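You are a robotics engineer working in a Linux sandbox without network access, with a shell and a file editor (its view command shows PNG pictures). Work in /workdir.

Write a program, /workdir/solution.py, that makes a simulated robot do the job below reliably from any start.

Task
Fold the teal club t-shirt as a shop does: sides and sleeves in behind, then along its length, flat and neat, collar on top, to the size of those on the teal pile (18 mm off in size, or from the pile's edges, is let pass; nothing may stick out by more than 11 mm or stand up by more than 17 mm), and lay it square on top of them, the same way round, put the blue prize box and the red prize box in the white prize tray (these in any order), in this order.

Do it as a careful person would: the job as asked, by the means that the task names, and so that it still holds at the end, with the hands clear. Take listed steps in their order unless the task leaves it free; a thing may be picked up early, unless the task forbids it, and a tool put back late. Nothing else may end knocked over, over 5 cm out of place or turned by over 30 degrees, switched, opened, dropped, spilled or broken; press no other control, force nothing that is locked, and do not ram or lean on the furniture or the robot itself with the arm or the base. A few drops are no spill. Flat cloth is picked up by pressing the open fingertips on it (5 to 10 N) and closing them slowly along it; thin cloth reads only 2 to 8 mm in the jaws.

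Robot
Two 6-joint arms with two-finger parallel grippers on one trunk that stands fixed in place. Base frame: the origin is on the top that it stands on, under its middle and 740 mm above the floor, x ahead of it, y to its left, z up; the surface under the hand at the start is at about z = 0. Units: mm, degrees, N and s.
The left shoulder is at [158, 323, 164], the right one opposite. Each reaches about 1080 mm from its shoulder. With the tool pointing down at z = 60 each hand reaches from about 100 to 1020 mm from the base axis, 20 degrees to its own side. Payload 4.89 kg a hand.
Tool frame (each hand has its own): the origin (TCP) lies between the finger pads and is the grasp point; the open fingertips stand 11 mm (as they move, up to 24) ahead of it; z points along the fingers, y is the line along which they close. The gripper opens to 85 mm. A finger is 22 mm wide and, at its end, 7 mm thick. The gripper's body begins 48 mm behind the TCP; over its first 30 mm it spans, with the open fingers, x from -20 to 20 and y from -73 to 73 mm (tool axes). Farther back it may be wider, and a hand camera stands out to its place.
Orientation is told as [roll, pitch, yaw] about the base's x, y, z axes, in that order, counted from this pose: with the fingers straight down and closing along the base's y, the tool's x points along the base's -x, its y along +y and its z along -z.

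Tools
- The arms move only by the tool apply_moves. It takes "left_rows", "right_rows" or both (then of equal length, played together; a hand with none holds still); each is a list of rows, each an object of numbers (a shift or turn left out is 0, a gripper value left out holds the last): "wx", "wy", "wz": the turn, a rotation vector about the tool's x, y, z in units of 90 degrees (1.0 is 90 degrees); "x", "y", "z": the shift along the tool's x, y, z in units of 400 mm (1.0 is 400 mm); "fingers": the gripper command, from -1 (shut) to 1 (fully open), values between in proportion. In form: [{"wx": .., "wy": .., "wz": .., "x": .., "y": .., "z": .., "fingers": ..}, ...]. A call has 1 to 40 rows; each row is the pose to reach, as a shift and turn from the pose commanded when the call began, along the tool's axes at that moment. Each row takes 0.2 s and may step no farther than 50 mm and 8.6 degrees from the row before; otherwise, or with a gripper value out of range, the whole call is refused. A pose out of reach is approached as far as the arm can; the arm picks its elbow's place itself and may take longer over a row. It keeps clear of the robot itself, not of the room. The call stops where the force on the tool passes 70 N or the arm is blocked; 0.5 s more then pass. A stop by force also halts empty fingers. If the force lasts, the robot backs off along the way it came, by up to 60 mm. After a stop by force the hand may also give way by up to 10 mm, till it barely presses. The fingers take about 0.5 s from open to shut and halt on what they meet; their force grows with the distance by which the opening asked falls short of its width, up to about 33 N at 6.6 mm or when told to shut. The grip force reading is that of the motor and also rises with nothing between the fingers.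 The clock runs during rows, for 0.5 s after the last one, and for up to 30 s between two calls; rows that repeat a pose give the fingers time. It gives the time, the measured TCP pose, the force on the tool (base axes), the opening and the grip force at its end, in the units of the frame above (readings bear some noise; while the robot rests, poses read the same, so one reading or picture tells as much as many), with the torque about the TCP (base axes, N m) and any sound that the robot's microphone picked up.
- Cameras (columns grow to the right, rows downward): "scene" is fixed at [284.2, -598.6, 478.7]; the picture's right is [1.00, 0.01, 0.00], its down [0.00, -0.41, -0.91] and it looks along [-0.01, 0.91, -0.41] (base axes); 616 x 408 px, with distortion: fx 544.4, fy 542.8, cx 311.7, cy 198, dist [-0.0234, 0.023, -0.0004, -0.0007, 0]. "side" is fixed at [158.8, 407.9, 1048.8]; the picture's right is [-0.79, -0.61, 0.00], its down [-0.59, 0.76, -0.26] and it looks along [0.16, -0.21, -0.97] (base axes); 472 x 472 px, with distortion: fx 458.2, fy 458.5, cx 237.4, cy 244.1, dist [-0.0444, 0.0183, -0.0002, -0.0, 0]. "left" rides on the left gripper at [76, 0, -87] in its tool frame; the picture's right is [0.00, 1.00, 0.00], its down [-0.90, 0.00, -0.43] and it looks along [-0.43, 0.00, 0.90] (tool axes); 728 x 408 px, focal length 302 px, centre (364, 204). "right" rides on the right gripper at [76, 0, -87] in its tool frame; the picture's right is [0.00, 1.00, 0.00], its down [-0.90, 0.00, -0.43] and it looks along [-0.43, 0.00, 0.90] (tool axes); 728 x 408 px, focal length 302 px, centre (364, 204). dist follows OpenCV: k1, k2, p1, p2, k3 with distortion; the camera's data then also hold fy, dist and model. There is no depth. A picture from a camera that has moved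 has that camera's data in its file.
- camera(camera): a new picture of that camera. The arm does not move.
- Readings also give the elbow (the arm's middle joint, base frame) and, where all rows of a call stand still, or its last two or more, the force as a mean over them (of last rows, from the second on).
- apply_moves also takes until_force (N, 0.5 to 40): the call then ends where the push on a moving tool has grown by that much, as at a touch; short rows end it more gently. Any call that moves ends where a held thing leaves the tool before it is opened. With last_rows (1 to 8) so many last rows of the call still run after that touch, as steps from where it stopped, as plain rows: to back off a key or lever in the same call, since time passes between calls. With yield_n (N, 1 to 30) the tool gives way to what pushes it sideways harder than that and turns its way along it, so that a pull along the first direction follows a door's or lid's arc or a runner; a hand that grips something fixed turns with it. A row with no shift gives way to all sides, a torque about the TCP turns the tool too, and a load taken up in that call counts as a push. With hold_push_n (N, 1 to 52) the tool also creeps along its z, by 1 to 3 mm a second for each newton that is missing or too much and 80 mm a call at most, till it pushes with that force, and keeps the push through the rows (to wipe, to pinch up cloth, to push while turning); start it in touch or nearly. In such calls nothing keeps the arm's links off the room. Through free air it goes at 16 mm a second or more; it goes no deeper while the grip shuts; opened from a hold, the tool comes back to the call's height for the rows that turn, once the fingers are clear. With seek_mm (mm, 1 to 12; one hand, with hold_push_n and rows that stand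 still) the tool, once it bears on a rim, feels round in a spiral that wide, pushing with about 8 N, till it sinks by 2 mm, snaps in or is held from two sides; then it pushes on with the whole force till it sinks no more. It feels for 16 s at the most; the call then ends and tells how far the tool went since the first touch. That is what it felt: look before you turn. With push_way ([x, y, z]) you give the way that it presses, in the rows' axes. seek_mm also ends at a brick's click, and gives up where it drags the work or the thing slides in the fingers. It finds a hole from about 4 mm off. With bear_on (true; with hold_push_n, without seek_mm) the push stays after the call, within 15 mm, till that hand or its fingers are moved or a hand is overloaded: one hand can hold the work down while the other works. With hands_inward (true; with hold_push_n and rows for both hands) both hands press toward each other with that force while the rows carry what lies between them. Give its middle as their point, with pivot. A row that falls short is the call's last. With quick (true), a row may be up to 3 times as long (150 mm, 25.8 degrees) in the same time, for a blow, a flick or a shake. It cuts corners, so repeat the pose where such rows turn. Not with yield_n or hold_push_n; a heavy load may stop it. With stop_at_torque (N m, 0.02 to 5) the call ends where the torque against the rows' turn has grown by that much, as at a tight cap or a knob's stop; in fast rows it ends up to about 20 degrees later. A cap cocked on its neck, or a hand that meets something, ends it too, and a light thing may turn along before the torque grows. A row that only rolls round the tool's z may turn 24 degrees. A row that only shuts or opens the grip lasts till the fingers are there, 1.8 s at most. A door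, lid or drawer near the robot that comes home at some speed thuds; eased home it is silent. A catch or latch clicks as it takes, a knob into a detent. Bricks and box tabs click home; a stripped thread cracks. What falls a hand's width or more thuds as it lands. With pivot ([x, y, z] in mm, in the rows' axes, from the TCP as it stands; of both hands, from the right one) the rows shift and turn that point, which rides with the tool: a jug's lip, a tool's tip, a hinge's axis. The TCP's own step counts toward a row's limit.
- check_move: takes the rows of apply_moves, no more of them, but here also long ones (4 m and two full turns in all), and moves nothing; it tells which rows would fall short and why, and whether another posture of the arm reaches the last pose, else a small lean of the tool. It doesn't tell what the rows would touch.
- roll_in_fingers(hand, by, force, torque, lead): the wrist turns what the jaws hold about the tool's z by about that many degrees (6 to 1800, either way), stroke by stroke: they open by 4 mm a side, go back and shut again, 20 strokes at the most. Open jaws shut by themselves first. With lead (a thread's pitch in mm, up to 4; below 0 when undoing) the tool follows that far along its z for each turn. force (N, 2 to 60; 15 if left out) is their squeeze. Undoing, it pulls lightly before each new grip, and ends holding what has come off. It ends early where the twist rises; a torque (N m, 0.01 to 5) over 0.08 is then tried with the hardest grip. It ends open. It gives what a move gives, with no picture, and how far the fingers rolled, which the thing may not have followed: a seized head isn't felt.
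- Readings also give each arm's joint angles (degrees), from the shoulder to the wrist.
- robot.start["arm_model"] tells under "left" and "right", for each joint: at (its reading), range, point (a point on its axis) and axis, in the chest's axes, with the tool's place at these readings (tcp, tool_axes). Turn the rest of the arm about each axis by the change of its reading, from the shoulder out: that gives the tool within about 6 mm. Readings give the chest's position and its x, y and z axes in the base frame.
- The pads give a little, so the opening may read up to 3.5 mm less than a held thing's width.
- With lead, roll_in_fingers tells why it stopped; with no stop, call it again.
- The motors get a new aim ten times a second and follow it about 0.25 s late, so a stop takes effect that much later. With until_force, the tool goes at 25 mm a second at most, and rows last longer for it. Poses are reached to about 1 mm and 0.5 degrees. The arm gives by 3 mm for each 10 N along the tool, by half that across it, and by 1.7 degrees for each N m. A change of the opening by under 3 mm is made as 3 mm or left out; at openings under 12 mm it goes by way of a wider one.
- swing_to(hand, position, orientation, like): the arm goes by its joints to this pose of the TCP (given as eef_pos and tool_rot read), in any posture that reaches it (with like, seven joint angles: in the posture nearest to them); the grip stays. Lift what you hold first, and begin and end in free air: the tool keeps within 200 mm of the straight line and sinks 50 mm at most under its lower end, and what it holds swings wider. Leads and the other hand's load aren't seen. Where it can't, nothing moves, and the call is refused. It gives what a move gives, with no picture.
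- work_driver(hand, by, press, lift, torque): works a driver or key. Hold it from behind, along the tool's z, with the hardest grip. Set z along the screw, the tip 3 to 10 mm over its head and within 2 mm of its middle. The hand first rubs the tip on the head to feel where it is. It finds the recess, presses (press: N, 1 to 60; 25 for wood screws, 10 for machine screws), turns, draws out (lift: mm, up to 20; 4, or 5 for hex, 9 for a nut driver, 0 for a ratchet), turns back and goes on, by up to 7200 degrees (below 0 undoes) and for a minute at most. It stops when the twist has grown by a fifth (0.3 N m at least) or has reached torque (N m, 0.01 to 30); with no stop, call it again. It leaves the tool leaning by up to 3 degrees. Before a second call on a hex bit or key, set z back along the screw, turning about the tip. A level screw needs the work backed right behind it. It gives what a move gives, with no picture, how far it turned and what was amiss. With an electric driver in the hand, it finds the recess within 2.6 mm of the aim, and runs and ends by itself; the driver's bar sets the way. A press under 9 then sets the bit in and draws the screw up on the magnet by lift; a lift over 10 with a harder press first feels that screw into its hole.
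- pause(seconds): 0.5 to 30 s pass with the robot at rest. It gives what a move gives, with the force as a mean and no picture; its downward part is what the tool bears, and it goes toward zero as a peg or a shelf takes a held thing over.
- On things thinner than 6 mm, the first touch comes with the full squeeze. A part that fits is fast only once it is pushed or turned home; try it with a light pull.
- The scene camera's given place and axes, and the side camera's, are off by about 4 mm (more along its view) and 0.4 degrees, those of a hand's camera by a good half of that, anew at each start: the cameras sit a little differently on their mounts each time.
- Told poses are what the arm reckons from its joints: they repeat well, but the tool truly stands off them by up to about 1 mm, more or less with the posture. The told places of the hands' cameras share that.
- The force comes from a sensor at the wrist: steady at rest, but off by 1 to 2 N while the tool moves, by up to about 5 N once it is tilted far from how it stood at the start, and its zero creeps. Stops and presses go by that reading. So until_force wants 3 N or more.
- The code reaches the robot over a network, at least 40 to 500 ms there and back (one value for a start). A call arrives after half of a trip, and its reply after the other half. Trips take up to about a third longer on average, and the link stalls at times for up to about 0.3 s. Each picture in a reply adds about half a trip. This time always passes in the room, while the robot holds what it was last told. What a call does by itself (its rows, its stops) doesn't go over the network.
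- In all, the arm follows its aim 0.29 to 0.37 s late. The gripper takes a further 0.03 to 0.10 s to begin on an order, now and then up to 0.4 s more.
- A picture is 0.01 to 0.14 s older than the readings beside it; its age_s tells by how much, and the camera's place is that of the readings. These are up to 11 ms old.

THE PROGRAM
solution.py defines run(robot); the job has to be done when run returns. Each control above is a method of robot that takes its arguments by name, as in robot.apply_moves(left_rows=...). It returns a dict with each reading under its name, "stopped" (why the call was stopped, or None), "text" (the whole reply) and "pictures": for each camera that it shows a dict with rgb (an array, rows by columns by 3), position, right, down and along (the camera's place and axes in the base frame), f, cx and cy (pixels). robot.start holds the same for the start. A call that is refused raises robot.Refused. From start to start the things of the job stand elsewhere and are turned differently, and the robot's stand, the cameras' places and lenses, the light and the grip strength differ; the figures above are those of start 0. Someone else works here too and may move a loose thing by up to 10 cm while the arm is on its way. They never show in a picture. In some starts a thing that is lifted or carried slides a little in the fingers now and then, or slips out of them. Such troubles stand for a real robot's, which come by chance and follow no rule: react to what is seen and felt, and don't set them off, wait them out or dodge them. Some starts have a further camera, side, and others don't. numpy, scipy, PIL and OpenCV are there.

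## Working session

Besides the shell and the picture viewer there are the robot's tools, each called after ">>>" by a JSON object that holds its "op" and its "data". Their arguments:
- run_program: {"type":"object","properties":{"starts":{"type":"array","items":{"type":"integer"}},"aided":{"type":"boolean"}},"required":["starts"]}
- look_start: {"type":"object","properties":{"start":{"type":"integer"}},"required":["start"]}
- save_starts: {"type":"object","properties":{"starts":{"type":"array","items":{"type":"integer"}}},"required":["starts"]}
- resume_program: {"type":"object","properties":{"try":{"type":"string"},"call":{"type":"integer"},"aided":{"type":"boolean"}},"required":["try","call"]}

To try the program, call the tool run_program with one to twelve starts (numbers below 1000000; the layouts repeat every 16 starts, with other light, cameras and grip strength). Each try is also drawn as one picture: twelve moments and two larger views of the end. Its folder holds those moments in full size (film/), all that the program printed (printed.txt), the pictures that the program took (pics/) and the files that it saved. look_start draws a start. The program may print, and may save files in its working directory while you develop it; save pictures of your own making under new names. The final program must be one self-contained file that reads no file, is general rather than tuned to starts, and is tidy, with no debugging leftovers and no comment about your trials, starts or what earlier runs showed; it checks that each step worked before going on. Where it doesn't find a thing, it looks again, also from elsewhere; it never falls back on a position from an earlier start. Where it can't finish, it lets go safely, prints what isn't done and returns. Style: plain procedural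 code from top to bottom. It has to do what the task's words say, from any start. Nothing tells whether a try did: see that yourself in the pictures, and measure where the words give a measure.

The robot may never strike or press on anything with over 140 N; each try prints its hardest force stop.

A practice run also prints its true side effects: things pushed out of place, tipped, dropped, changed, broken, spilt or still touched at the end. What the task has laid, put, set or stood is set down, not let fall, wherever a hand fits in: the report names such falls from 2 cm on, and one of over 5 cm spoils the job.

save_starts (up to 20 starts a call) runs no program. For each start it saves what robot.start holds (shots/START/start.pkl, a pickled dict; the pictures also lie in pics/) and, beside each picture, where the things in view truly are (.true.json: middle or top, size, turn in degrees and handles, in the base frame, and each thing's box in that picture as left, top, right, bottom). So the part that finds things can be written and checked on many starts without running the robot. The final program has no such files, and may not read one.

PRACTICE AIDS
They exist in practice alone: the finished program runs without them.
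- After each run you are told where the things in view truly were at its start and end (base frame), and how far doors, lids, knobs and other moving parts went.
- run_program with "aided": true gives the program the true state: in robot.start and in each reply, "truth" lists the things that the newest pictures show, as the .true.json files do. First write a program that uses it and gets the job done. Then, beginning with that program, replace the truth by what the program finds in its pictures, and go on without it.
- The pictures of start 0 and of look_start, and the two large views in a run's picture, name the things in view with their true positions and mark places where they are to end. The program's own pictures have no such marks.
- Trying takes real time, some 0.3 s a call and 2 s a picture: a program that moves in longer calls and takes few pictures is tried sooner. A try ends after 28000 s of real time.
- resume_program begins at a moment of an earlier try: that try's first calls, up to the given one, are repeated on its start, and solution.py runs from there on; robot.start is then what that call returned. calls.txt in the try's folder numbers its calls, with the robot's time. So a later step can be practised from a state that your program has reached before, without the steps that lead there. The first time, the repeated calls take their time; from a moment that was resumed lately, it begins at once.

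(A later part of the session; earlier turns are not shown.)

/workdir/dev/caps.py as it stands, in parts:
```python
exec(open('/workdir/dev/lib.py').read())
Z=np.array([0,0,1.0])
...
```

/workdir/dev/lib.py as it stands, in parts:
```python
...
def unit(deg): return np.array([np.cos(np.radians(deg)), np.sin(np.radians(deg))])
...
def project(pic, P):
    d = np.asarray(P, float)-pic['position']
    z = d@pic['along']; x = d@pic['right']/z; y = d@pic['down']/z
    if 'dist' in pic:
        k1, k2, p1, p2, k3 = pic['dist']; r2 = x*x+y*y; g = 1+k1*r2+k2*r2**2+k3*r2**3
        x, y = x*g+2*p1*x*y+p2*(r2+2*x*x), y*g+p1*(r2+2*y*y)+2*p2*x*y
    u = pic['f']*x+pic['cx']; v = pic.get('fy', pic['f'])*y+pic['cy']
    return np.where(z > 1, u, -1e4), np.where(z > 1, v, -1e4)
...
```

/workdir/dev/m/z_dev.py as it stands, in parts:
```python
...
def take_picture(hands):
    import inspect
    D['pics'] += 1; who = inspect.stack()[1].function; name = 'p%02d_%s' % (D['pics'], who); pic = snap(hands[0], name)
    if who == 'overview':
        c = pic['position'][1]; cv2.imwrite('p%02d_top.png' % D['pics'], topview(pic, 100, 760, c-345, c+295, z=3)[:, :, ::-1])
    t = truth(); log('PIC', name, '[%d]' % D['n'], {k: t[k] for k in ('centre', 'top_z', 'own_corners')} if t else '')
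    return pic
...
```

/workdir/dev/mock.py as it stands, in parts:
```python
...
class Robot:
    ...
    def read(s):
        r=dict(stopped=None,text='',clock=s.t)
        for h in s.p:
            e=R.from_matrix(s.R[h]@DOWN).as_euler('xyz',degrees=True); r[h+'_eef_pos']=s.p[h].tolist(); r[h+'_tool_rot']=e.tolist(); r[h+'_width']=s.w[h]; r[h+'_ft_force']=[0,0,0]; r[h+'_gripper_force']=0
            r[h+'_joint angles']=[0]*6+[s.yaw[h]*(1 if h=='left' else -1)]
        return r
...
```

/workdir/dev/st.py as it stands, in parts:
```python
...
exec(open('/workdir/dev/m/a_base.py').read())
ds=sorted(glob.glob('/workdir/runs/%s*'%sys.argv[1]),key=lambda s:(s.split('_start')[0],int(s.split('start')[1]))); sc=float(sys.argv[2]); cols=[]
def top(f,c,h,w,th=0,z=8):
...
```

>>> {"op": "run_program", "data": {"starts": [144,145,146,147,148,149,150,151,152,153,154,155], "aided": true}}

```text
start 144: the program ran to its end; ended at 376 s after 201 calls; force stops 0; side effects: none; picture: runs/022_start144/film.png
truly, at the start (base frame, mm): teal club t-shirt middle [449.0, 625.0, 2.0], its own corners (two of the hem, then the upper outer ends) [[189.0, 443.0, 2.0], [189.0, 807.0, 3.0], [576.0, 900.0, 3.0], [576.0, 350.0, 3.0]], the middle of its top edge [673.0, 625.0, 2.0], 100% lying open; blue prize box middle [432.0, 4.0, 20.0], turned -105.0 degrees; prize tray top [310.0, 220.0, 4.0], turned -90.0 degrees; red prize box middle [351.0, 26.0, 20.0], turned -105.0 degrees; prize board middle [391.0, 15.0, 4.0], turned -105.0 degrees; white prize tray middle [310.0, 220.0, 18.0], turned -90.0 degrees
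truly, at the end (base frame, mm): teal club t-shirt middle [91.0, 201.0, 51.0], its own corners (two of the hem, then the upper outer ends) [[206.0, 277.0, 43.0], [196.0, 116.0, 49.0], [154.0, 216.0, 52.0], [135.0, 159.0, 47.0]], the middle of its top edge [215.0, 196.0, 33.0], 31% lying open; blue prize box middle [311.0, 260.0, 16.0], turned 0.0 degrees; prize tray top [310.0, 220.0, 4.0], turned -90.0 degrees; red prize box middle [312.0, 183.0, 16.0], turned -90.0 degrees; white prize tray middle [310.0, 220.0, 18.0], turned -90.0 degrees; folded club t-shirt middle [84.0, 201.0, 31.0], turned -93.0 degrees; prize board middle [391.0, 15.0, 4.0], turned -105.0 degrees; folded club t-shirt middle [93.0, 201.0, 10.0], turned -96.0 degrees

start 145: the program ran to its end; ended at 589 s after 296 calls; force stops 0; side effects: prize tray was pushed out of place; picture: runs/022_start145/film.png
truly, at the start (base frame, mm): teal club t-shirt middle [430.0, 640.0, 2.0], its own corners (two of the hem, then the upper outer ends) [[167.0, 462.0, 2.0], [173.0, 826.0, 3.0], [561.0, 912.0, 3.0], [553.0, 363.0, 3.0]], the middle of its top edge [654.0, 636.0, 2.0], 100% lying open; blue prize box middle [359.0, 18.0, 20.0], turned 87.0 degrees; prize tray top [315.0, 223.0, 4.0], turned -94.0 degrees; red prize box middle [443.0, 13.0, 20.0], turned 87.0 degrees; prize board middle [401.0, 16.0, 4.0], turned 87.0 degrees; white prize tray middle [315.0, 223.0, 18.0], turned -94.0 degrees; folded club t-shirt middle [87.0, 190.0, 31.0], turned -87.0 degrees
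truly, at the end (base frame, mm): teal club t-shirt middle [98.0, 197.0, 50.0], its own corners (two of the hem, then the upper outer ends) [[192.0, 327.0, 2.0], [196.0, 118.0, 49.0], [148.0, 212.0, 55.0], [213.0, 243.0, 26.0]], the middle of its top edge [216.0, 158.0, 31.0], 32% lying open; blue prize box middle [303.0, 335.0, 16.0], turned 178.0 degrees; prize tray top [302.0, 296.0, 4.0], turned -93.0 degrees; red prize box middle [299.0, 259.0, 16.0], turned 85.0 degrees; folded club t-shirt middle [87.0, 190.0, 31.0], turned -87.0 degrees; prize board middle [401.0, 16.0, 4.0], turned 87.0 degrees; folded club t-shirt middle [97.0, 196.0, 10.0], turned -90.0 degrees; white prize tray middle [302.0, 296.0, 18.0], turned -93.0 degrees

start 146: the program ran to its end; ended at 455 s after 233 calls; force stops 0; side effects: none; picture: runs/022_start146/film.png
truly, at the start (base frame, mm): teal club t-shirt middle [473.0, 638.0, 2.0], its own corners (two of the hem, then the upper outer ends) [[214.0, 454.0, 2.0], [212.0, 819.0, 3.0], [598.0, 913.0, 3.0], [601.0, 364.0, 3.0]], the middle of its top edge [697.0, 639.0, 2.0], 100% lying open; blue prize box middle [357.0, 60.0, 20.0], turned -90.0 degrees; prize tray top [315.0, 233.0, 4.0], turned -92.0 degrees; red prize box middle [273.0, 60.0, 20.0], turned -90.0 degrees; prize board middle [315.0, 60.0, 4.0], turned -90.0 degrees; white prize tray middle [315.0, 233.0, 18.0], turned -92.0 degrees; folded club t-shirt middle [80.0, 193.0, 31.0], turned -92.0 degrees; folded club t-shirt middle [89.0, 195.0, 10.0], turned -94.0 degrees
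truly, at the end (base frame, mm): teal club t-shirt middle [76.0, 181.0, 52.0], its own corners (two of the hem, then the upper outer ends) [[177.0, 249.0, 46.0], [146.0, 106.0, 47.0], [136.0, 208.0, 55.0], [132.0, 136.0, 53.0]], the middle of its top edge [204.0, 165.0, 33.0], 30% lying open; blue prize box middle [317.0, 274.0, 16.0], turned -1.0 degrees; prize tray top [315.0, 233.0, 4.0], turned -92.0 degrees; red prize box middle [315.0, 198.0, 16.0], turned -91.0 degrees; prize board middle [315.0, 60.0, 4.0], turned -90.0 degrees; white prize tray middle [315.0, 233.0, 18.0], turned -92.0 degrees; folded club t-shirt middle [80.0, 193.0, 31.0], turned -92.0 degrees; folded club t-shirt middle [89.0, 195.0, 10.0], turned -94.0 degrees

start 147: the program ran to its end; ended at 345 s after 187 calls; force stops 0; side effects: club tee is still touched; picture: runs/022_start147/film.png
truly, at the start (base frame, mm): teal club t-shirt middle [478.0, 647.0, 2.0], its own corners (two of the hem, then the upper outer ends) [[216.0, 467.0, 2.0], [220.0, 832.0, 3.0], [608.0, 920.0, 3.0], [602.0, 371.0, 3.0]], the middle of its top edge [702.0, 645.0, 2.0], 100% lying open; blue prize box middle [381.0, -31.0, 20.0], turned 168.0 degrees; prize tray top [310.0, 220.0, 4.0], turned -90.0 degrees; red prize box middle [398.0, 52.0, 20.0], turned 168.0 degrees; prize board middle [390.0, 11.0, 4.0], turned 168.0 degrees; white prize tray middle [310.0, 220.0, 18.0], turned -90.0 degrees
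truly, at the end (base frame, mm): teal club t-shirt middle [166.0, 268.0, 42.0], its own corners (two of the hem, then the upper outer ends) [[220.0, 146.0, 7.0], [31.0, 145.0, 66.0], [235.0, 286.0, 34.0], [373.0, 316.0, 26.0]], the middle of its top edge [312.0, 300.0, 40.0], 40% lying open; blue prize box middle [381.0, -31.0, 20.0], turned 168.0 degrees; prize tray top [310.0, 220.0, 4.0], turned -90.0 degrees; red prize box middle [398.0, 52.0, 20.0], turned 168.0 degrees; folded club t-shirt middle [89.0, 215.0, 31.0], turned -90.0 degrees; folded club t-shirt middle [97.0, 219.0, 10.0], turned -92.0 degrees; white prize tray middle [310.0, 220.0, 18.0], turned -90.0 degrees; prize board middle [390.0, 11.0, 4.0], turned 168.0 degrees
FAIL not to be seen: the white thing

start 148: the program ran to its end; ended at 547 s after 256 calls; force stops 0; side effects: club tee is still touched; picture: runs/022_start148/film.png
truly, at the start (base frame, mm): teal club t-shirt middle [451.0, 640.0, 2.0], its own corners (two of the hem, then the upper outer ends) [[192.0, 456.0, 2.0], [190.0, 821.0, 2.0], [576.0, 915.0, 3.0], [579.0, 366.0, 3.0]], the middle of its top edge [675.0, 641.0, 2.0], 100% lying open; blue prize box middle [348.0, 14.0, 20.0], turned 117.0 degrees; prize tray top [314.0, 237.0, 4.0], turned -90.0 degrees; red prize box middle [423.0, 51.0, 20.0], turned 117.0 degrees; prize board middle [385.0, 32.0, 4.0], turned 117.0 degrees; white prize tray middle [314.0, 237.0, 18.0], turned -90.0 degrees
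truly, at the end (base frame, mm): teal club t-shirt middle [89.0, 209.0, 51.0], its own corners (two of the hem, then the upper outer ends) [[197.0, 332.0, 45.0], [209.0, 123.0, 49.0], [146.0, 228.0, 52.0], [130.0, 176.0, 55.0]], the middle of its top edge [211.0, 200.0, 42.0], 30% lying open; blue prize box middle [313.0, 278.0, 16.0], turned -179.0 degrees; prize tray top [314.0, 237.0, 4.0], turned -90.0 degrees; red prize box middle [313.0, 200.0, 16.0], turned 91.0 degrees; prize board middle [385.0, 32.0, 4.0], turned 117.0 degrees; white prize tray middle [314.0, 237.0, 18.0], turned -90.0 degrees; folded club t-shirt middle [89.0, 214.0, 31.0], turned -89.0 degrees; folded club t-shirt middle [98.0, 218.0, 10.0], turned -91.0 degrees

start 149: the program ran to its end; ended at 463 s after 236 calls; force stops 0; side effects: none; picture: runs/022_start149/film.png
truly, at the start (base frame, mm): teal club t-shirt middle [412.0, 650.0, 2.0], its own corners (two of the hem, then the upper outer ends) [[144.0, 479.0, 2.0], [161.0, 843.0, 3.0], [551.0, 918.0, 3.0], [526.0, 370.0, 3.0]], the middle of its top edge [636.0, 639.0, 2.0], 100% lying open; blue prize box middle [369.0, 58.0, 20.0], turned 28.0 degrees; prize tray top [309.0, 217.0, 4.0], turned -89.0 degrees; red prize box middle [409.0, -16.0, 20.0], turned 28.0 degrees; prize board middle [389.0, 21.0, 4.0], turned 28.0 degrees; white prize tray middle [309.0, 217.0, 18.0], turned -89.0 degrees
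truly, at the end (base frame, mm): teal club t-shirt middle [77.0, 191.0, 52.0], its own corners (two of the hem, then the upper outer ends) [[204.0, 238.0, 49.0], [184.0, 155.0, 53.0], [98.0, 230.0, 59.0], [153.0, 171.0, 52.0]], the middle of its top edge [195.0, 177.0, 53.0], 28% lying open; blue prize box middle [309.0, 258.0, 16.0], turned 2.0 degrees; prize tray top [309.0, 217.0, 4.0], turned -89.0 degrees; red prize box middle [313.0, 179.0, 16.0], turned 2.0 degrees; white prize tray middle [309.0, 217.0, 18.0], turned -89.0 degrees; folded club t-shirt middle [86.0, 196.0, 31.0], turned -90.0 degrees; prize board middle [389.0, 21.0, 4.0], turned 28.0 degrees; folded club t-shirt middle [95.0, 200.0, 10.0], turned -92.0 degrees

start 150: the program ran to its end; ended at 483 s after 236 calls; force stops 0; side effects: none; picture: runs/022_start150/film.png
truly, at the start (base frame, mm): teal club t-shirt middle [460.0, 657.0, 2.0], its own corners (two of the hem, then the upper outer ends) [[204.0, 470.0, 2.0], [197.0, 834.0, 3.0], [582.0, 934.0, 3.0], [592.0, 385.0, 3.0]], the middle of its top edge [684.0, 661.0, 2.0], 100% lying open; blue prize box middle [418.0, 44.0, 20.0], turned -91.0 degrees; prize tray top [310.0, 220.0, 4.0], turned -90.0 degrees; red prize box middle [334.0, 45.0, 20.0], turned -91.0 degrees; prize board middle [376.0, 44.0, 4.0], turned -91.0 degrees; white prize tray middle [310.0, 220.0, 18.0], turned -90.0 degrees; folded club t-shirt middle [85.0, 202.0, 31.0], turned -90.0 degrees
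truly, at the end (base frame, mm): teal club t-shirt middle [80.0, 201.0, 52.0], its own corners (two of the hem, then the upper outer ends) [[184.0, 262.0, 51.0], [188.0, 138.0, 51.0], [127.0, 233.0, 58.0], [143.0, 175.0, 56.0]], the middle of its top edge [204.0, 183.0, 41.0], 30% lying open; blue prize box middle [309.0, 262.0, 16.0], turned 1.0 degrees; prize tray top [310.0, 220.0, 4.0], turned -90.0 degrees; red prize box middle [311.0, 183.0, 16.0], turned -89.0 degrees; white prize tray middle [310.0, 220.0, 18.0], turned -90.0 degrees; prize board middle [376.0, 45.0, 4.0], turned -91.0 degrees; folded club t-shirt middle [85.0, 202.0, 31.0], turned -90.0 degrees; folded club t-shirt middle [94.0, 205.0, 10.0], turned -93.0 degrees

start 151: the program ran to its end; ended at 359 s after 203 calls; force stops 0; side effects: none; picture: runs/022_start151/film.png
truly, at the start (base frame, mm): teal club t-shirt middle [403.0, 659.0, 2.0], its own corners (two of the hem, then the upper outer ends) [[139.0, 483.0, 2.0], [148.0, 847.0, 3.0], [537.0, 930.0, 3.0], [523.0, 381.0, 3.0]], the middle of its top edge [627.0, 653.0, 2.0], 100% lying open; blue prize box middle [344.0, 56.0, 20.0], turned -62.0 degrees; prize tray top [260.0, 220.0, 4.0], turned -90.0 degrees; red prize box middle [270.0, 16.0, 20.0], turned -62.0 degrees; prize board middle [307.0, 36.0, 4.0], turned -62.0 degrees; white prize tray middle [260.0, 220.0, 18.0], turned -90.0 degrees
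truly, at the end (base frame, mm): teal club t-shirt middle [39.0, 165.0, 51.0], its own corners (two of the hem, then the upper outer ends) [[39.0, 202.0, 59.0], [106.0, 108.0, 48.0], [111.0, 200.0, 47.0], [133.0, 141.0, 43.0]], the middle of its top edge [163.0, 159.0, 13.0], 30% lying open; blue prize box middle [260.0, 262.0, 16.0], turned 1.0 degrees; prize tray top [260.0, 220.0, 4.0], turned -90.0 degrees; red prize box middle [260.0, 183.0, 16.0], turned -91.0 degrees; prize board middle [307.0, 36.0, 4.0], turned -62.0 degrees; white prize tray middle [260.0, 220.0, 18.0], turned -90.0 degrees; folded club t-shirt middle [32.0, 177.0, 31.0], turned -87.0 degrees; folded club t-shirt middle [42.0, 183.0, 10.0], turned -90.0 degrees

start 152: the program ran to its end; ended at 273 s after 130 calls; force stops 0; side effects: none; picture: runs/022_start152/film.png
truly, at the start (base frame, mm): teal club t-shirt middle [439.0, 643.0, 2.0], its own corners (two of the hem, then the upper outer ends) [[175.0, 466.0, 2.0], [184.0, 831.0, 3.0], [572.0, 914.0, 3.0], [560.0, 366.0, 3.0]], the middle of its top edge [663.0, 638.0, 2.0], 100% lying open; blue prize box middle [357.0, 60.0, 20.0], turned -90.0 degrees; prize tray top [310.0, 220.0, 4.0], turned -90.0 degrees; red prize box middle [273.0, 60.0, 20.0], turned -90.0 degrees; prize board middle [315.0, 60.0, 4.0], turned -90.0 degrees; white prize tray middle [310.0, 220.0, 18.0], turned -90.0 degrees
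truly, at the end (base frame, mm): teal club t-shirt middle [425.0, 606.0, 4.0], its own corners (two of the hem, then the upper outer ends) [[184.0, 462.0, 13.0], [178.0, 651.0, 16.0], [553.0, 598.0, 15.0], [556.0, 367.0, 1.0]], the middle of its top edge [647.0, 643.0, 2.0], 79% lying open; blue prize box middle [357.0, 60.0, 20.0], turned -90.0 degrees; prize tray top [310.0, 220.0, 4.0], turned -90.0 degrees; red prize box middle [273.0, 60.0, 20.0], turned -90.0 degrees; prize board middle [315.0, 60.0, 4.0], turned -90.0 degrees; white prize tray middle [310.0, 220.0, 18.0], turned -90.0 degrees
FAIL a side could not be pinched

start 153: the program ran to its end; ended at 410 s after 220 calls; force stops 0; side effects: none; picture: runs/022_start153/film.png
truly, at the start (base frame, mm): teal club t-shirt middle [449.0, 625.0, 2.0], its own corners (two of the hem, then the upper outer ends) [[189.0, 443.0, 2.0], [189.0, 807.0, 3.0], [576.0, 900.0, 3.0], [576.0, 350.0, 3.0]], the middle of its top edge [673.0, 625.0, 2.0], 100% lying open; blue prize box middle [357.0, 60.0, 20.0], turned -90.0 degrees; prize tray top [316.0, 228.0, 4.0], turned -93.0 degrees; red prize box middle [273.0, 60.0, 20.0], turned -90.0 degrees; prize board middle [315.0, 60.0, 4.0], turned -90.0 degrees; white prize tray middle [316.0, 228.0, 18.0], turned -93.0 degrees
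truly, at the end (base frame, mm): teal club t-shirt middle [77.0, 211.0, 53.0], its own corners (two of the hem, then the upper outer ends) [[189.0, 289.0, 51.0], [183.0, 138.0, 48.0], [124.0, 250.0, 58.0], [140.0, 180.0, 47.0]], the middle of its top edge [206.0, 199.0, 39.0], 30% lying open; blue prize box middle [319.0, 269.0, 16.0], turned -1.0 degrees; prize tray top [316.0, 228.0, 4.0], turned -93.0 degrees; red prize box middle [316.0, 190.0, 16.0], turned -92.0 degrees; prize board middle [315.0, 60.0, 4.0], turned -90.0 degrees; white prize tray middle [316.0, 228.0, 18.0], turned -93.0 degrees; folded club t-shirt middle [81.0, 209.0, 31.0], turned -88.0 degrees; folded club t-shirt middle [90.0, 214.0, 10.0], turned -91.0 degrees

start 154: the program ran to its end; ended at 619 s after 293 calls; force stops 0; side effects: club tee is still touched; picture: runs/022_start154/film.png
truly, at the start (base frame, mm): teal club t-shirt middle [459.0, 654.0, 2.0], its own corners (two of the hem, then the upper outer ends) [[196.0, 476.0, 2.0], [203.0, 841.0, 3.0], [591.0, 926.0, 3.0], [581.0, 377.0, 3.0]], the middle of its top edge [683.0, 650.0, 2.0], 100% lying open; blue prize box middle [354.0, 38.0, 20.0], turned 52.0 degrees; prize tray top [305.0, 227.0, 4.0], turned -90.0 degrees; red prize box middle [420.0, -14.0, 20.0], turned 52.0 degrees
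truly, at the end (base frame, mm): teal club t-shirt middle [125.0, 170.0, 46.0], its own corners (two of the hem, then the upper outer ends) [[105.0, 301.0, 55.0], [240.0, 219.0, 2.0], [294.0, 103.0, 5.0], [223.0, 201.0, 59.0]], the middle of its top edge [215.0, 198.0, 54.0], 33% lying open; blue prize box middle [303.0, 268.0, 16.0], turned 179.0 degrees; prize tray top [305.0, 228.0, 4.0], turned -90.0 degrees; red prize box middle [301.0, 189.0, 16.0], turned 179.0 degrees; white prize tray middle [305.0, 228.0, 18.0], turned -90.0 degrees; prize board middle [387.0, 12.0, 4.0], turned 52.0 degrees; folded club t-shirt middle [81.0, 217.0, 31.0], turned -85.0 degrees; folded club t-shirt middle [94.0, 226.0, 10.0], turned -87.0 degrees

start 155: the program ran to its end; ended at 501 s after 247 calls; force stops 0; side effects: none; picture: runs/022_start155/film.png
truly, at the start (base frame, mm): teal club t-shirt middle [447.0, 657.0, 2.0], its own corners (two of the hem, then the upper outer ends) [[180.0, 485.0, 2.0], [195.0, 850.0, 3.0], [585.0, 926.0, 3.0], [562.0, 377.0, 3.0]], the middle of its top edge [671.0, 647.0, 2.0], 100% lying open; blue prize box middle [371.0, -27.0, 20.0], turned 170.0 degrees; prize tray top [310.0, 220.0, 4.0], turned -90.0 degrees; red prize box middle [386.0, 56.0, 20.0], turned 170.0 degrees; prize board middle [378.0, 15.0, 4.0], turned 170.0 degrees; white prize tray middle [310.0, 220.0, 18.0], turned -90.0 degrees
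truly, at the end (base frame, mm): teal club t-shirt middle [90.0, 192.0, 52.0], its own corners (two of the hem, then the upper outer ends) [[57.0, 216.0, 57.0], [75.0, 181.0, 61.0], [170.0, 206.0, 51.0], [175.0, 162.0, 47.0]], the middle of its top edge [215.0, 199.0, 9.0], 31% lying open; blue prize box middle [312.0, 262.0, 16.0], turned -179.0 degrees; prize tray top [310.0, 220.0, 4.0], turned -90.0 degrees; red prize box middle [313.0, 184.0, 16.0], turned -178.0 degrees; white prize tray middle [310.0, 220.0, 18.0], turned -90.0 degrees; folded club t-shirt middle [84.0, 198.0, 31.0], turned -86.0 degrees; prize board middle [378.0, 15.0, 4.0], turned 170.0 degrees; folded club t-shirt middle [96.0, 205.0, 10.0], turned -88.0 degrees
```

```bash
cd /workdir; for d in runs/022_*; do echo "== $d"; grep -h "^{'cuff" $d/log.txt | sed 's/.*seam_a/seam_a/' | cut -c1-260; grep -h "^PINCH" $d/log.txt | awk '{printf "%s:%s%s/%s ", $2, substr($3,1,1), $4, $5}'; echo; grep -h "^SCOOP\|^TOP\|^FAIL\|^EARS" $d/log.txt | sed 's/np.float64//g' | cut -c1-90 | tr '\n' ';'; echo; tail -1 $d/log.txt | cut -c1-60; grep -h "real=" $d/log.txt | tail -1 | cut -c1-30; done; python3 dev/st.py 022 0.62
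```

```text
== runs/022_start144
seam_a': 14, 'seam_wipe': (15, 15), 'seam_tilt': 0, 'seam_more': 0, 'sleeve_z': 12, 'hem_end': 490, 'hem_wipe': (15, 12), 'hem_tilt': 0, 'scoop': (50, 12), 'widths': (194, 204), 'shift': 0, 'slide': 3, 'ears': True}
24:T[5.2]/4.2 24:T[4.]/5.8 24:T[4.]/4.2 24:T[4.8]/6.6 24:T[3.6]/4.7 
SCOOP True [7.2 6.4];TOP released (81.0, [92.0, 201.0, 53.0]);EARS [0.3, 1.6, 0.1] [-1.2, -2.0, -0.2];EARS [0.3, 1.4, 0.4] [-1.9, -2.6, 3.3];TOP ears (76.0, [92.0, 201.0, 52.0]);TOP (165, -75, (68.0)) (76.0, [92.0, 201.0, 52.0]);TOP (165, 75, (68.0)) (73.0, [92.0, 201.0, 51.0]);TOP (165, 0, (67.4)) (73.0, [92.0, 201.0, 51.0]);TOP (85, -75, (73.5)) (73.0, [92.0, 201.0, 51.0]);TOP (85, 70, (73.0)) (72.0, [92.0, 201.0, 51.0]);TOP (85, 0, (66.7)) (72.0, [91.0, 201.0, 51.0]);
PIC p33_look_from [201] {'centre': [91.0, 201.0, 51.0], 'top
[200] t=376.1 real=2904 r q=[2
== runs/022_start145
seam_a': 30, 'seam_wipe': (20, 8), 'seam_tilt': 30, 'seam_more': 0, 'sleeve_z': 12, 'hem_end': 490, 'hem_wipe': (15, 12), 'hem_tilt': 0, 'scoop': (50, 12), 'widths': (180, 200), 'shift': 0, 'slide': 3, 'ears': True}
24:T[3.6]/10.9 24:T[3.6]/37.0 24:F[24.]/0.0 22:F[21.6]/0.1 26:F[25.5]/0.1 24:F[24.3]/0.1 26:F[26.4]/0.0 29:T[2.7]/36.8 24:T[4.8]/10.7 24:F[23.7]/0.0 22:T[3.6]/6.2 
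SCOOP False [3.3 7.5];TOP released (80.0, [99.0, 198.0, 52.0]);EARS [-0.3, 2.1, 1.3] [-0.9, 1.8, 0.2];EARS [-0.2, 2.1, 1.3] [-0.9, 1.5, 1.2];TOP ears (80.0, [98.0, 198.0, 51.0]);TOP (165, -75, (68.3)) (80.0, [99.0, 197.0, 51.0]);TOP (165, 75, (67.4)) (80.0, [99.0, 197.0, 51.0]);TOP (165, 0, (67.9)) (80.0, [99.0, 197.0, 50.0]);TOP (85, -75, (73.6)) (79.0, [99.0, 196.0, 50.0]);TOP (85, 70, (73.2)) (76.0, [99.0, 196.0, 50.0]);TOP (85, 0, (68.6)) (75.0, [98.0, 197.0, 50.0]);
PIC p41_look_from [296] {'centre': [98.0, 197.0, 50.0], 'top
[295] t=588.2 real=3813 r q=[2
== runs/022_start146
seam_a': 30, 'seam_wipe': (15, 15), 'seam_tilt': 0, 'seam_more': 0, 'sleeve_z': 12, 'hem_end': 490, 'hem_wipe': (15, 12), 'hem_tilt': 0, 'scoop': (50, 12), 'widths': (194, 204), 'shift': 0, 'slide': 3, 'ears': True}
24:T[4.]/9.7 24:T[4.]/30.4 24:F[23.6]/0.2 22:F[22.3]/0.1 26:T[3.6]/6.2 24:T[4.]/30.9 24:T[4.]/31.5 
SCOOP False [4.8 7.6];TOP released (79.0, [76.0, 182.0, 55.0]);EARS [-0.4, -1.6, 0.9] [0.0, 0.3, 1.3];EARS [-0.3, -1.8, 1.4] [0.1, 0.4, 4.2];TOP ears (78.0, [76.0, 182.0, 55.0]);TOP (165, -75, (71.5)) (78.0, [76.0, 181.0, 54.0]);TOP (165, 75, (69.1)) (78.0, [77.0, 182.0, 54.0]);TOP (165, 0, (68.5)) (78.0, [77.0, 181.0, 53.0]);TOP (85, -75, (76.0)) (78.0, [77.0, 181.0, 53.0]);TOP (85, 70, (75.0)) (75.0, [77.0, 181.0, 53.0]);TOP (85, 0, (69.2)) (75.0, [76.0, 181.0, 52.0]);
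PIC p37_look_from [233] {'centre': [76.0, 181.0, 52.0], 'top
[232] t=454.9 real=3371 r q=[2
== runs/022_start147
seam_a': 14, 'seam_wipe': (15, 15), 'seam_tilt': 0, 'seam_more': 0, 'sleeve_z': 12, 'hem_end': 490, 'hem_wipe': (15, 12), 'hem_tilt': 0, 'scoop': (50, 12), 'widths': (180, 200), 'shift': 25, 'slide': 5, 'ears': True}
24:T[3.6]/3.1 24:T[3.6]/4.1 24:T[4.]/2.8 24:T[3.6]/4.8 24:T[3.6]/4.6 
SCOOP False [4.4 4.8];TOP released (75.0, [166.0, 268.0, 43.0]);EARS [-1.0, -1.2, 0.3] [-1.2, -1.2, 0.3];EARS [-0.7, -1.1, 0.0] [-0.9, -1.4, 0.2];TOP ears (75.0, [166.0, 268.0, 43.0]);TOP (165, -75, (62.2)) (75.0, [166.0, 268.0, 43.0]);TOP (165, 75, (67.3)) (75.0, [166.0, 268.0, 43.0]);TOP (165, 0, (69.2)) (75.0, [166.0, 268.0, 42.0]);TOP (85, -75, (68.5)) (75.0, [166.0, 268.0, 42.0]);TOP (85, 70, (71.5)) (75.0, [166.0, 268.0, 42.0]);TOP (85, 0, (67.6)) (72.0, [166.0, 268.0, 42.0]);FAIL not to be seen: the white thing;
FAIL not to be seen: the white thing
[186] t=345.1 real=3397 r q=[1
== runs/022_start148
seam_a': 30, 'seam_wipe': (20, 8), 'seam_tilt': 30, 'seam_more': 0, 'sleeve_z': 12, 'hem_end': 490, 'hem_wipe': (15, 12), 'hem_tilt': 0, 'scoop': (50, 12), 'widths': (194, 204), 'shift': 25, 'slide': 3, 'ears': True}
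24:T[3.6]/8.2 24:T[4.]/27.4 24:F[24.1]/0.0 22:F[22.1]/0.1 26:F[25.7]/0.1 24:T[3.6]/9.3 24:T[4.]/27.7 24:F[24.1]/0.1 22:T[3.6]/8.9 
SCOOP True [7.6 5.6];TOP released (75.0, [90.0, 210.0, 53.0]);EARS [-0.6, -0.5, 0.1] [-0.9, -1.3, 1.2];EARS [-1.1, -1.0, 1.8] [-0.8, -1.3, 1.9];TOP ears (74.0, [89.0, 211.0, 52.0]);TOP (165, -75, (69.7)) (74.0, [89.0, 210.0, 52.0]);TOP (165, 75, (67.1)) (73.0, [89.0, 210.0, 52.0]);TOP (165, 0, (68.2)) (73.0, [90.0, 210.0, 52.0]);TOP (85, -75, (75.0)) (73.0, [90.0, 209.0, 52.0]);TOP (85, 70, (73.1)) (72.0, [90.0, 209.0, 52.0]);TOP (85, 0, (67.8)) (72.0, [89.0, 209.0, 51.0]);
PIC p37_look_from [256] {'centre': [89.0, 209.0, 51.0], 'top
[255] t=546.4 real=4748 r q=[2
== runs/022_start149
seam_a': 30, 'seam_wipe': (15, 15), 'seam_tilt': 0, 'seam_more': 0, 'sleeve_z': 12, 'hem_end': 490, 'hem_wipe': (15, 12), 'hem_tilt': 0, 'scoop': (50, 12), 'widths': (180, 200), 'shift': 25, 'slide': 3, 'ears': True}
24:T[4.1]/12.4 24:F[24.]/0.1 22:T[3.6]/12.0 24:T[4.1]/10.7 24:F[24.5]/0.1 22:T[4.3]/9.8 24:F[24.]/0.0 22:F[22.1]/0.0 26:T[4.1]/13.0 
SCOOP True [7.2 7.7];TOP released (76.0, [78.0, 191.0, 54.0]);EARS [0.3, -0.1, 1.2] [0.8, -0.6, 1.8];EARS [-0.1, -0.4, 2.8] [0.6, -1.0, 3.3];TOP ears (76.0, [77.0, 191.0, 53.0]);TOP (165, -75, (68.3)) (76.0, [77.0, 191.0, 53.0]);TOP (165, 75, (68.1)) (76.0, [77.0, 192.0, 53.0]);TOP (165, 0, (68.9)) (76.0, [77.0, 191.0, 53.0]);TOP (85, -75, (74.5)) (76.0, [77.0, 191.0, 53.0]);TOP (85, 70, (74.4)) (74.0, [77.0, 191.0, 52.0]);TOP (85, 0, (71.6)) (74.0, [77.0, 191.0, 52.0]);
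PIC p37_look_from [236] {'centre': [77.0, 191.0, 52.0], 'top
[235] t=462.9 real=3465 r q=[2
== runs/022_start150
seam_a': 14, 'seam_wipe': (15, 15), 'seam_tilt': 0, 'seam_more': 0, 'sleeve_z': 12, 'hem_end': 490, 'hem_wipe': (15, 12), 'hem_tilt': 0, 'scoop': (50, 12), 'widths': (194, 204), 'shift': 45, 'slide': 3, 'ears': True}
24:T[4.4]/7.5 24:F[24.]/0.0 22:T[3.6]/11.5 24:T[4.4]/6.2 24:F[24.]/0.2 22:T[4.8]/8.2 24:F[23.6]/0.2 22:F[22.]/0.0 26:T[3.6]/6.1 
SCOOP True [7.6 8.4];TOP released (78.0, [80.0, 202.0, 54.0]);EARS [1.6, -0.9, 0.8] [1.0, 0.3, 0.1];EARS [1.6, -0.4, 2.8] [0.8, 0.0, 0.6];TOP ears (74.0, [80.0, 202.0, 53.0]);TOP (165, -75, (67.6)) (74.0, [80.0, 201.0, 53.0]);TOP (165, 75, (67.7)) (74.0, [80.0, 201.0, 52.0]);TOP (165, 0, (68.9)) (74.0, [80.0, 201.0, 52.0]);TOP (85, -75, (73.1)) (74.0, [80.0, 201.0, 52.0]);TOP (85, 70, (73.5)) (71.0, [80.0, 201.0, 52.0]);TOP (85, 0, (68.5)) (71.0, [80.0, 201.0, 52.0]);
PIC p37_look_from [236] {'centre': [80.0, 201.0, 52.0], 'top
[235] t=483.0 real=3507 r q=[2
== runs/022_start151
seam_a': 30, 'seam_wipe': (20, 8), 'seam_tilt': 30, 'seam_more': 0, 'sleeve_z': 12, 'hem_end': 490, 'hem_wipe': (15, 12), 'hem_tilt': 0, 'scoop': (50, 12), 'widths': (180, 200), 'shift': 45, 'slide': 5, 'ears': True}
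24:T[4.1]/5.6 24:T[4.8]/5.7 24:T[4.8]/5.7 24:T[4.3]/21.5 24:T[4.3]/21.7 
SCOOP True [7.2 8.9];TOP released (79.0, [40.0, 165.0, 52.0]);EARS [-0.4, 1.5, 0.1] [-3.4, -1.4, -0.8];EARS [-0.4, 1.4, -0.1] [-4.0, -1.8, 3.0];TOP ears (79.0, [39.0, 165.0, 52.0]);TOP (165, -75, (68.8)) (79.0, [39.0, 165.0, 52.0]);TOP (165, 75, (71.9)) (74.0, [40.0, 165.0, 51.0]);TOP (165, 0, (69.4)) (75.0, [40.0, 165.0, 51.0]);TOP (85, -75, (73.7)) (75.0, [40.0, 165.0, 51.0]);TOP (85, 70, (76.4)) (74.0, [40.0, 165.0, 51.0]);TOP (85, 0, (68.1)) (74.0, [39.0, 165.0, 51.0]);
PIC p33_look_from [203] {'centre': [39.0, 165.0, 51.0], 'top
[202] t=359.2 real=3000 r q=[2
== runs/022_start152
seam_a': 30, 'seam_wipe': (15, 15), 'seam_tilt': 0, 'seam_more': 0, 'sleeve_z': 12, 'hem_end': 490, 'hem_wipe': (15, 12), 'hem_tilt': 0, 'scoop': (50, 12), 'widths': (194, 204), 'shift': 45, 'slide': 3, 'ears': True}
24:T[3.5]/7.4 24:T[3.5]/38.0 24:F[24.]/0.0 22:F[22.1]/0.0 26:F[25.9]/0.1 24:F[24.3]/0.1 26:F[25.9]/0.0 29:F[29.1]/0.1 
FAIL a side could not be pinched;
FAIL a side could not be pinched
[129] t=272.7 real=2276 l q=[4
== runs/022_start153
seam_a': 14, 'seam_wipe': (15, 15), 'seam_tilt': 0, 'seam_more': 0, 'sleeve_z': 12, 'hem_end': 490, 'hem_wipe': (15, 12), 'hem_tilt': 0, 'scoop': (50, 12), 'widths': (180, 200), 'shift': 25, 'slide': 3, 'ears': True}
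24:T[3.6]/5.7 24:F[23.9]/0.2 22:T[4.4]/9.0 24:T[3.9]/6.5 24:T[4.4]/10.5 24:F[23.9]/0.0 22:T[3.6]/6.2 
SCOOP True [6.8 7.3];TOP released (82.0, [77.0, 212.0, 55.0]);EARS [0.4, -0.7, 0.8] [0.3, 0.0, -0.1];EARS [0.3, -0.8, 0.8] [-0.3, 0.0, 0.5];TOP ears (79.0, [77.0, 212.0, 55.0]);TOP (165, -75, (68.2)) (79.0, [77.0, 211.0, 55.0]);TOP (165, 75, (68.8)) (79.0, [78.0, 212.0, 54.0]);TOP (165, 0, (69.3)) (79.0, [78.0, 212.0, 54.0]);TOP (85, -75, (73.8)) (79.0, [78.0, 211.0, 54.0]);TOP (85, 70, (73.2)) (75.0, [78.0, 211.0, 53.0]);TOP (85, 0, (69.9)) (75.0, [77.0, 211.0, 53.0]);
PIC p35_look_from [220] {'centre': [77.0, 211.0, 53.0], 'top
[219] t=409.6 real=3247 r q=[2
== runs/022_start154
seam_a': 30, 'seam_wipe': (20, 8), 'seam_tilt': 30, 'seam_more': 0, 'sleeve_z': 12, 'hem_end': 490, 'hem_wipe': (15, 12), 'hem_tilt': 0, 'scoop': (50, 12), 'widths': (194, 204), 'shift': 25, 'slide': 3, 'ears': True}
24:F[24.6]/0.1 22:T[3.5]/4.6 24:T[3.9]/29.8 24:F[24.6]/0.1 22:F[22.2]/0.0 26:F[26.1]/0.1 24:F[24.6]/0.1 26:F[26.1]/0.0 29:T[2.7]/30.0 24:T[3.5]/11.6 24:F[24.6]/0.0 22:F[22.2]/0.1 26:T[3.9]/5.4 
SCOOP False [2.3 3.1];TOP released (91.0, [125.0, 172.0, 49.0]);EARS [-1.8, 0.5, 0.3] [0.5, -0.1, 0.6];EARS [-1.9, 1.0, 0.9] [0.7, 0.6, 0.9];TOP ears (91.0, [125.0, 172.0, 49.0]);TOP (165, -75, (73.9)) (87.0, [126.0, 171.0, 47.0]);TOP (165, 0, (67.5)) (87.0, [126.0, 171.0, 46.0]);TOP (85, -75, (76.1)) (84.0, [126.0, 171.0, 46.0]);TOP (85, 70, (70.4)) (84.0, [126.0, 171.0, 46.0]);TOP (85, 0, (68.4)) (83.0, [126.0, 170.0, 46.0]);
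PIC p41_look_from [293] {'centre': [125.0, 170.0, 46.0], 'to
[292] t=618.4 real=4658 r q=[2
== runs/022_start155
seam_a': 30, 'seam_wipe': (15, 15), 'seam_tilt': 0, 'seam_more': 0, 'sleeve_z': 12, 'hem_end': 490, 'hem_wipe': (15, 12), 'hem_tilt': 0, 'scoop': (50, 12), 'widths': (180, 200), 'shift': 25, 'slide': 5, 'ears': True}
24:T[3.9]/9.6 24:F[23.7]/0.1 22:F[22.1]/0.0 26:F[25.5]/0.1 24:F[23.7]/0.1 26:F[26.5]/0.0 29:T[3.2]/14.2 24:T[3.9]/7.5 24:F[23.9]/0.0 22:T[3.9]/6.5 24:T[4.8]/8.8 
SCOOP True [8.1 7.1];TOP released (81.0, [89.0, 192.0, 54.0]);EARS [-0.6, 0.0, -0.4] [-0.7, 1.2, -0.3];EARS [-0.6, -0.3, 0.6] [-1.6, 0.5, 2.8];TOP ears (80.0, [89.0, 192.0, 54.0]);TOP (165, -75, (69.1)) (80.0, [90.0, 192.0, 53.0]);TOP (165, 75, (71.0)) (77.0, [90.0, 192.0, 53.0]);TOP (165, 0, (68.7)) (76.0, [91.0, 192.0, 52.0]);TOP (85, -75, (76.1)) (76.0, [91.0, 192.0, 52.0]);TOP (85, 70, (76.6)) (74.0, [90.0, 192.0, 52.0]);TOP (85, 0, (72.7)) (73.0, [90.0, 192.0, 52.0]);
PIC p39_look_from [247] {'centre': [90.0, 192.0, 52.0], 'top
[246] t=500.6 real=3623 r q=[2
```

View /workdir/v/t.png

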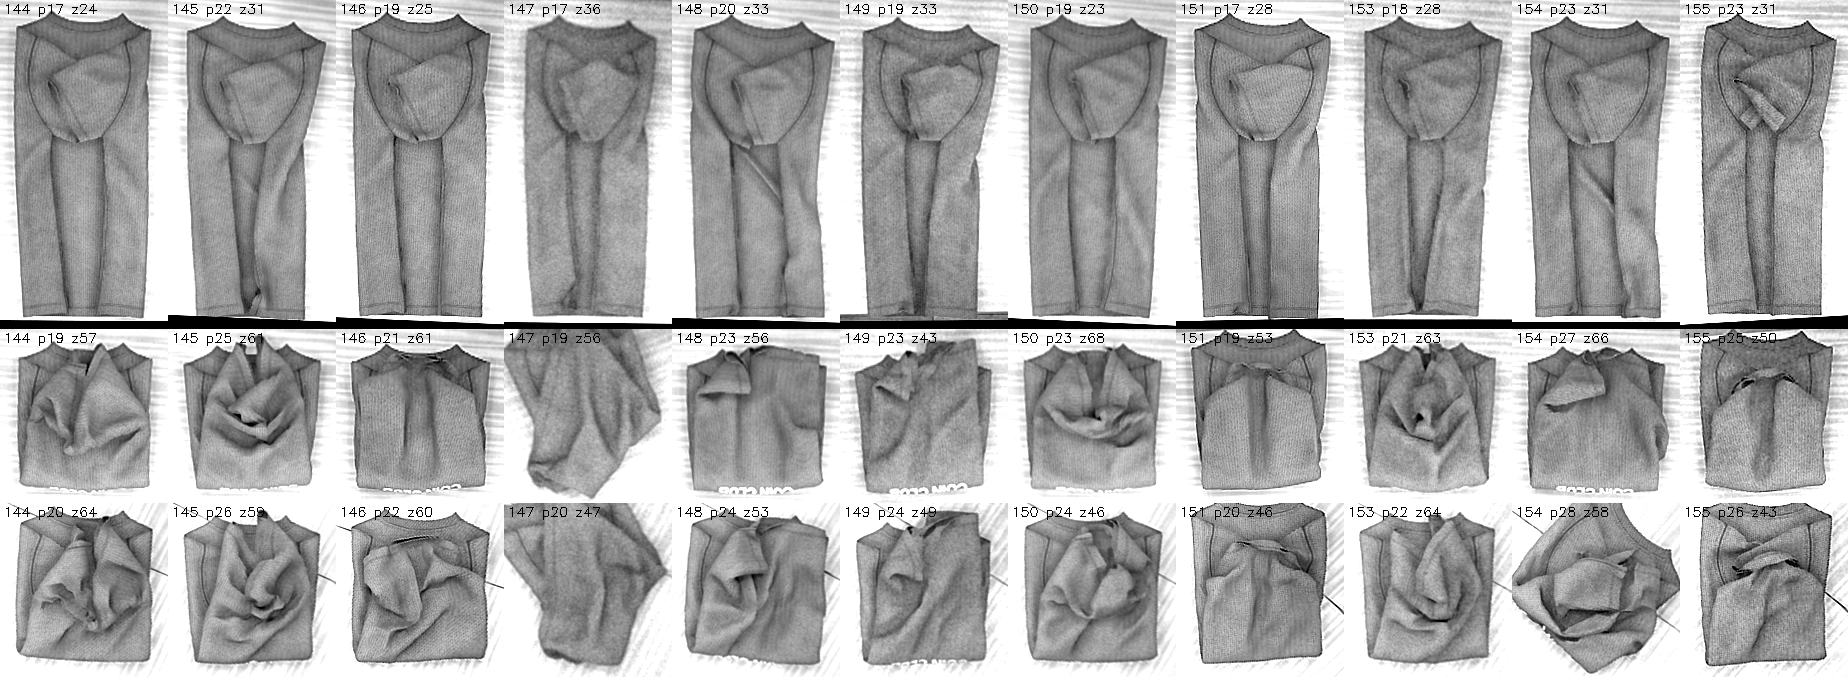

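```bash
cd /workdir; cat > dev/endv.py <<'EOF'
#!/usr/bin/env python3
# END=end|endp N="e1 e2" endv.py RUN... : end state against the pile, two tries a row
import sys,glob,re
exec(open('/workdir/dev/lib.py').read())
rows=[]; E=os.environ.get('END','end'); ONLY=os.environ.get('ONLY','').split()
for r in sys.argv[1:]:
  for d in sorted(glob.glob('/workdir/runs/%s*'%r)):
    if not os.path.exists(d+'/%s.pkl'%E) or (ONLY and d.split('start')[1] not in ONLY): continue
    D=pickle.load(open(d+'/%s.pkl'%E,'rb')); pic=D['pic']; k=int(d.split('start')[1])%16
    P=[o for o in D['truth'] if o['name'].startswith('folded')]; P=max(P,key=lambda o:o['centre'][2]); T=[o for o in D['truth'] if o['name'].startswith('teal')][0]
    c=np.array(P['centre'][:2]); u=unit(P['yaw']+90); v=np.array([-u[1],u[0]]); A,B=np.meshgrid(np.arange(160,-160,-1.),np.arange(145,-145,-1.),indexing='ij')
    X=c+A[...,None]*u+B[...,None]*v; uu,vv=project(pic,np.dstack([X,np.full(A.shape,54.)])); im=cv2.remap(pic['rgb'][:,:,::-1],uu.astype('f4'),vv.astype('f4'),cv2.INTER_CUBIC)
    im=(255*(im/255.)**0.7).astype('u1'); px=lambda a,b:(int(145-b),int(160-a))
    cv2.rectangle(im,px(122,107.5),px(-122,-107.5),(0,0,255),1); loc=lambda p:((np.array(p[:2])-c)@u,(np.array(p[:2])-c)@v)
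    for p in T['corners']: cv2.circle(im,px(*loc(p)),3,(255,0,0),-1)
    for p in T['own_corners']+[T['neck']]: cv2.circle(im,px(*loc(p)),3,(0,255,255),-1)
    cv2.putText(im,'%s top %.0f'%(d.split('/')[-1],T['top_z']),(3,14),0,0.5,(0,0,255),1); ims=[im]
    print(d.split('/')[-1],'top',T['top_z'],'centre',np.round(loc(T['centre'])),T['centre'][2],'corners',[(*np.round(loc(p)).astype(int).tolist(),int(p[2])) for p in T['corners']],'own',[(*np.round(loc(p)).astype(int).tolist(),int(p[2])) for p in T['own_corners']+[T['neck']]])
    for n in os.environ.get('N','e1 e2').split():
        h=320 if n.startswith(('e1','k9')) else 200; w=380 if h==320 else 480
        if not os.path.exists(f'{d}/{n}.pkl'): ims.append(np.zeros((320,w,3),'u1')); continue
        p=pickle.load(open(f'{d}/{n}.pkl','rb'))['pic']; x,y=project(p,np.r_[c+(h==200)*30*u,40]); s=p['f']*370/np.linalg.norm(np.r_[c,45]-p['position'])/w*(1 if p['down'][2]<0 else -1)
        j=cv2.warpAffine(p['rgb'][:,:,::-1],np.array([[s,0,x-w/2*s],[0,s,y-160*s]]),(w,320),flags=cv2.INTER_CUBIC|cv2.WARP_INVERSE_MAP); ims.append((255*(j/255.)**0.65).astype('u1'))
    rows.append(np.hstack(ims))
C=int(os.environ.get('C',2)); rows+=[0*rows[0]]*(-len(rows)%C)
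cv2.imwrite('/workdir/v/t.png',np.vstack([np.hstack(rows[i:i+C]) for i in range(0,len(rows),C)]))
EOF
END=endp N="e2p" python3 dev/endv.py 022
```

```text
022_start144 top 72.0 centre [7. 0.] 51.0 corners [(-106, -102, 52), (120, -120, 49), (117, 112, 52), (-103, 101, 53)] own [(118, 82, 43), (116, -79, 49), (69, 19, 52), (53, -39, 47), (131, 2, 33)]
022_start145 top 75.0 centre [11.  6.] 50.0 corners [(-112, -91, 61), (117, -110, 36), (121, 139, 37), (-88, 92, 50)] own [(112, 131, 2), (105, -78, 49), (62, 19, 55), (129, 46, 26), (127, -39, 31)]
022_start146 top 75.0 centre [ -4. -12.] 52.0 corners [(-114, -109, 46), (101, -127, 15), (121, 88, 47), (-105, 90, 62)] own [(95, 59, 46), (69, -85, 47), (55, 17, 55), (54, -55, 53), (125, -24, 33)]
022_start147 top 72.0 centre [78. 53.] 42.0 corners [(-110, 37, 58), (-109, -90, 53), (288, 92, 32), (222, 189, 1)] own [(132, -69, 7), (-57, -70, 66), (147, 71, 35), (285, 101, 26), (224, 85, 40)]
022_start148 top 72.0 centre [-0. -5.] 51.0 corners [(-110, 92, 55), (-110, -105, 51), (106, -118, 30), (102, 126, 30)] own [(110, 116, 44), (118, -93, 48), (57, 13, 52), (40, -39, 55), (122, -15, 42)]
022_start149 top 74.0 centre [-9. -5.] 52.0 corners [(-128, -94, 60), (85, -119, 40), (110, 99, 42), (-111, 89, 50)] own [(118, 42, 49), (98, -41, 53), (12, 34, 59), (67, -25, 52), (109, -19, 53)]
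022_start150 top 71.0 centre [-5. -1.] 52.0 corners [(-113, 95, 59), (-115, -98, 58), (106, -119, 34), (103, 112, 52)] own [(99, 60, 51), (103, -64, 51), (42, 31, 58), (58, -27, 56), (119, -19, 41)]
022_start151 top 74.0 centre [  6. -12.] 51.0 corners [(-101, 87, 46), (-119, -100, 61), (116, -134, 17), (137, 96, 38)] own [(8, 25, 59), (70, -73, 48), (80, 19, 47), (99, -41, 43), (130, -25, 13)]
022_start153 top 75.0 centre [-4.  2.] 53.0 corners [(-120, -89, 48), (106, -115, 38), (116, 103, 70), (-109, 88, 54)] own [(111, 76, 51), (99, -75, 48), (44, 39, 58), (58, -31, 47), (125, -14, 39)]
022_start154 top 83.0 centre [ 41. -51.] 46.0 corners [(-106, -53, 61), (178, -171, 6), (160, 1, 12), (-35, 101, 50)] own [(32, 82, 55), (159, -12, 2), (202, -132, 5), (140, -27, 58), (132, -31, 53)]
022_start155 top 73.0 centre [ 6. -6.] 52.0 corners [(-106, 92, 54), (-122, -96, 56), (136, -118, 21), (138, 104, 33)] own [(-26, 20, 57), (-10, -16, 61), (86, 2, 51), (88, -42, 47), (131, -8, 9)]
```

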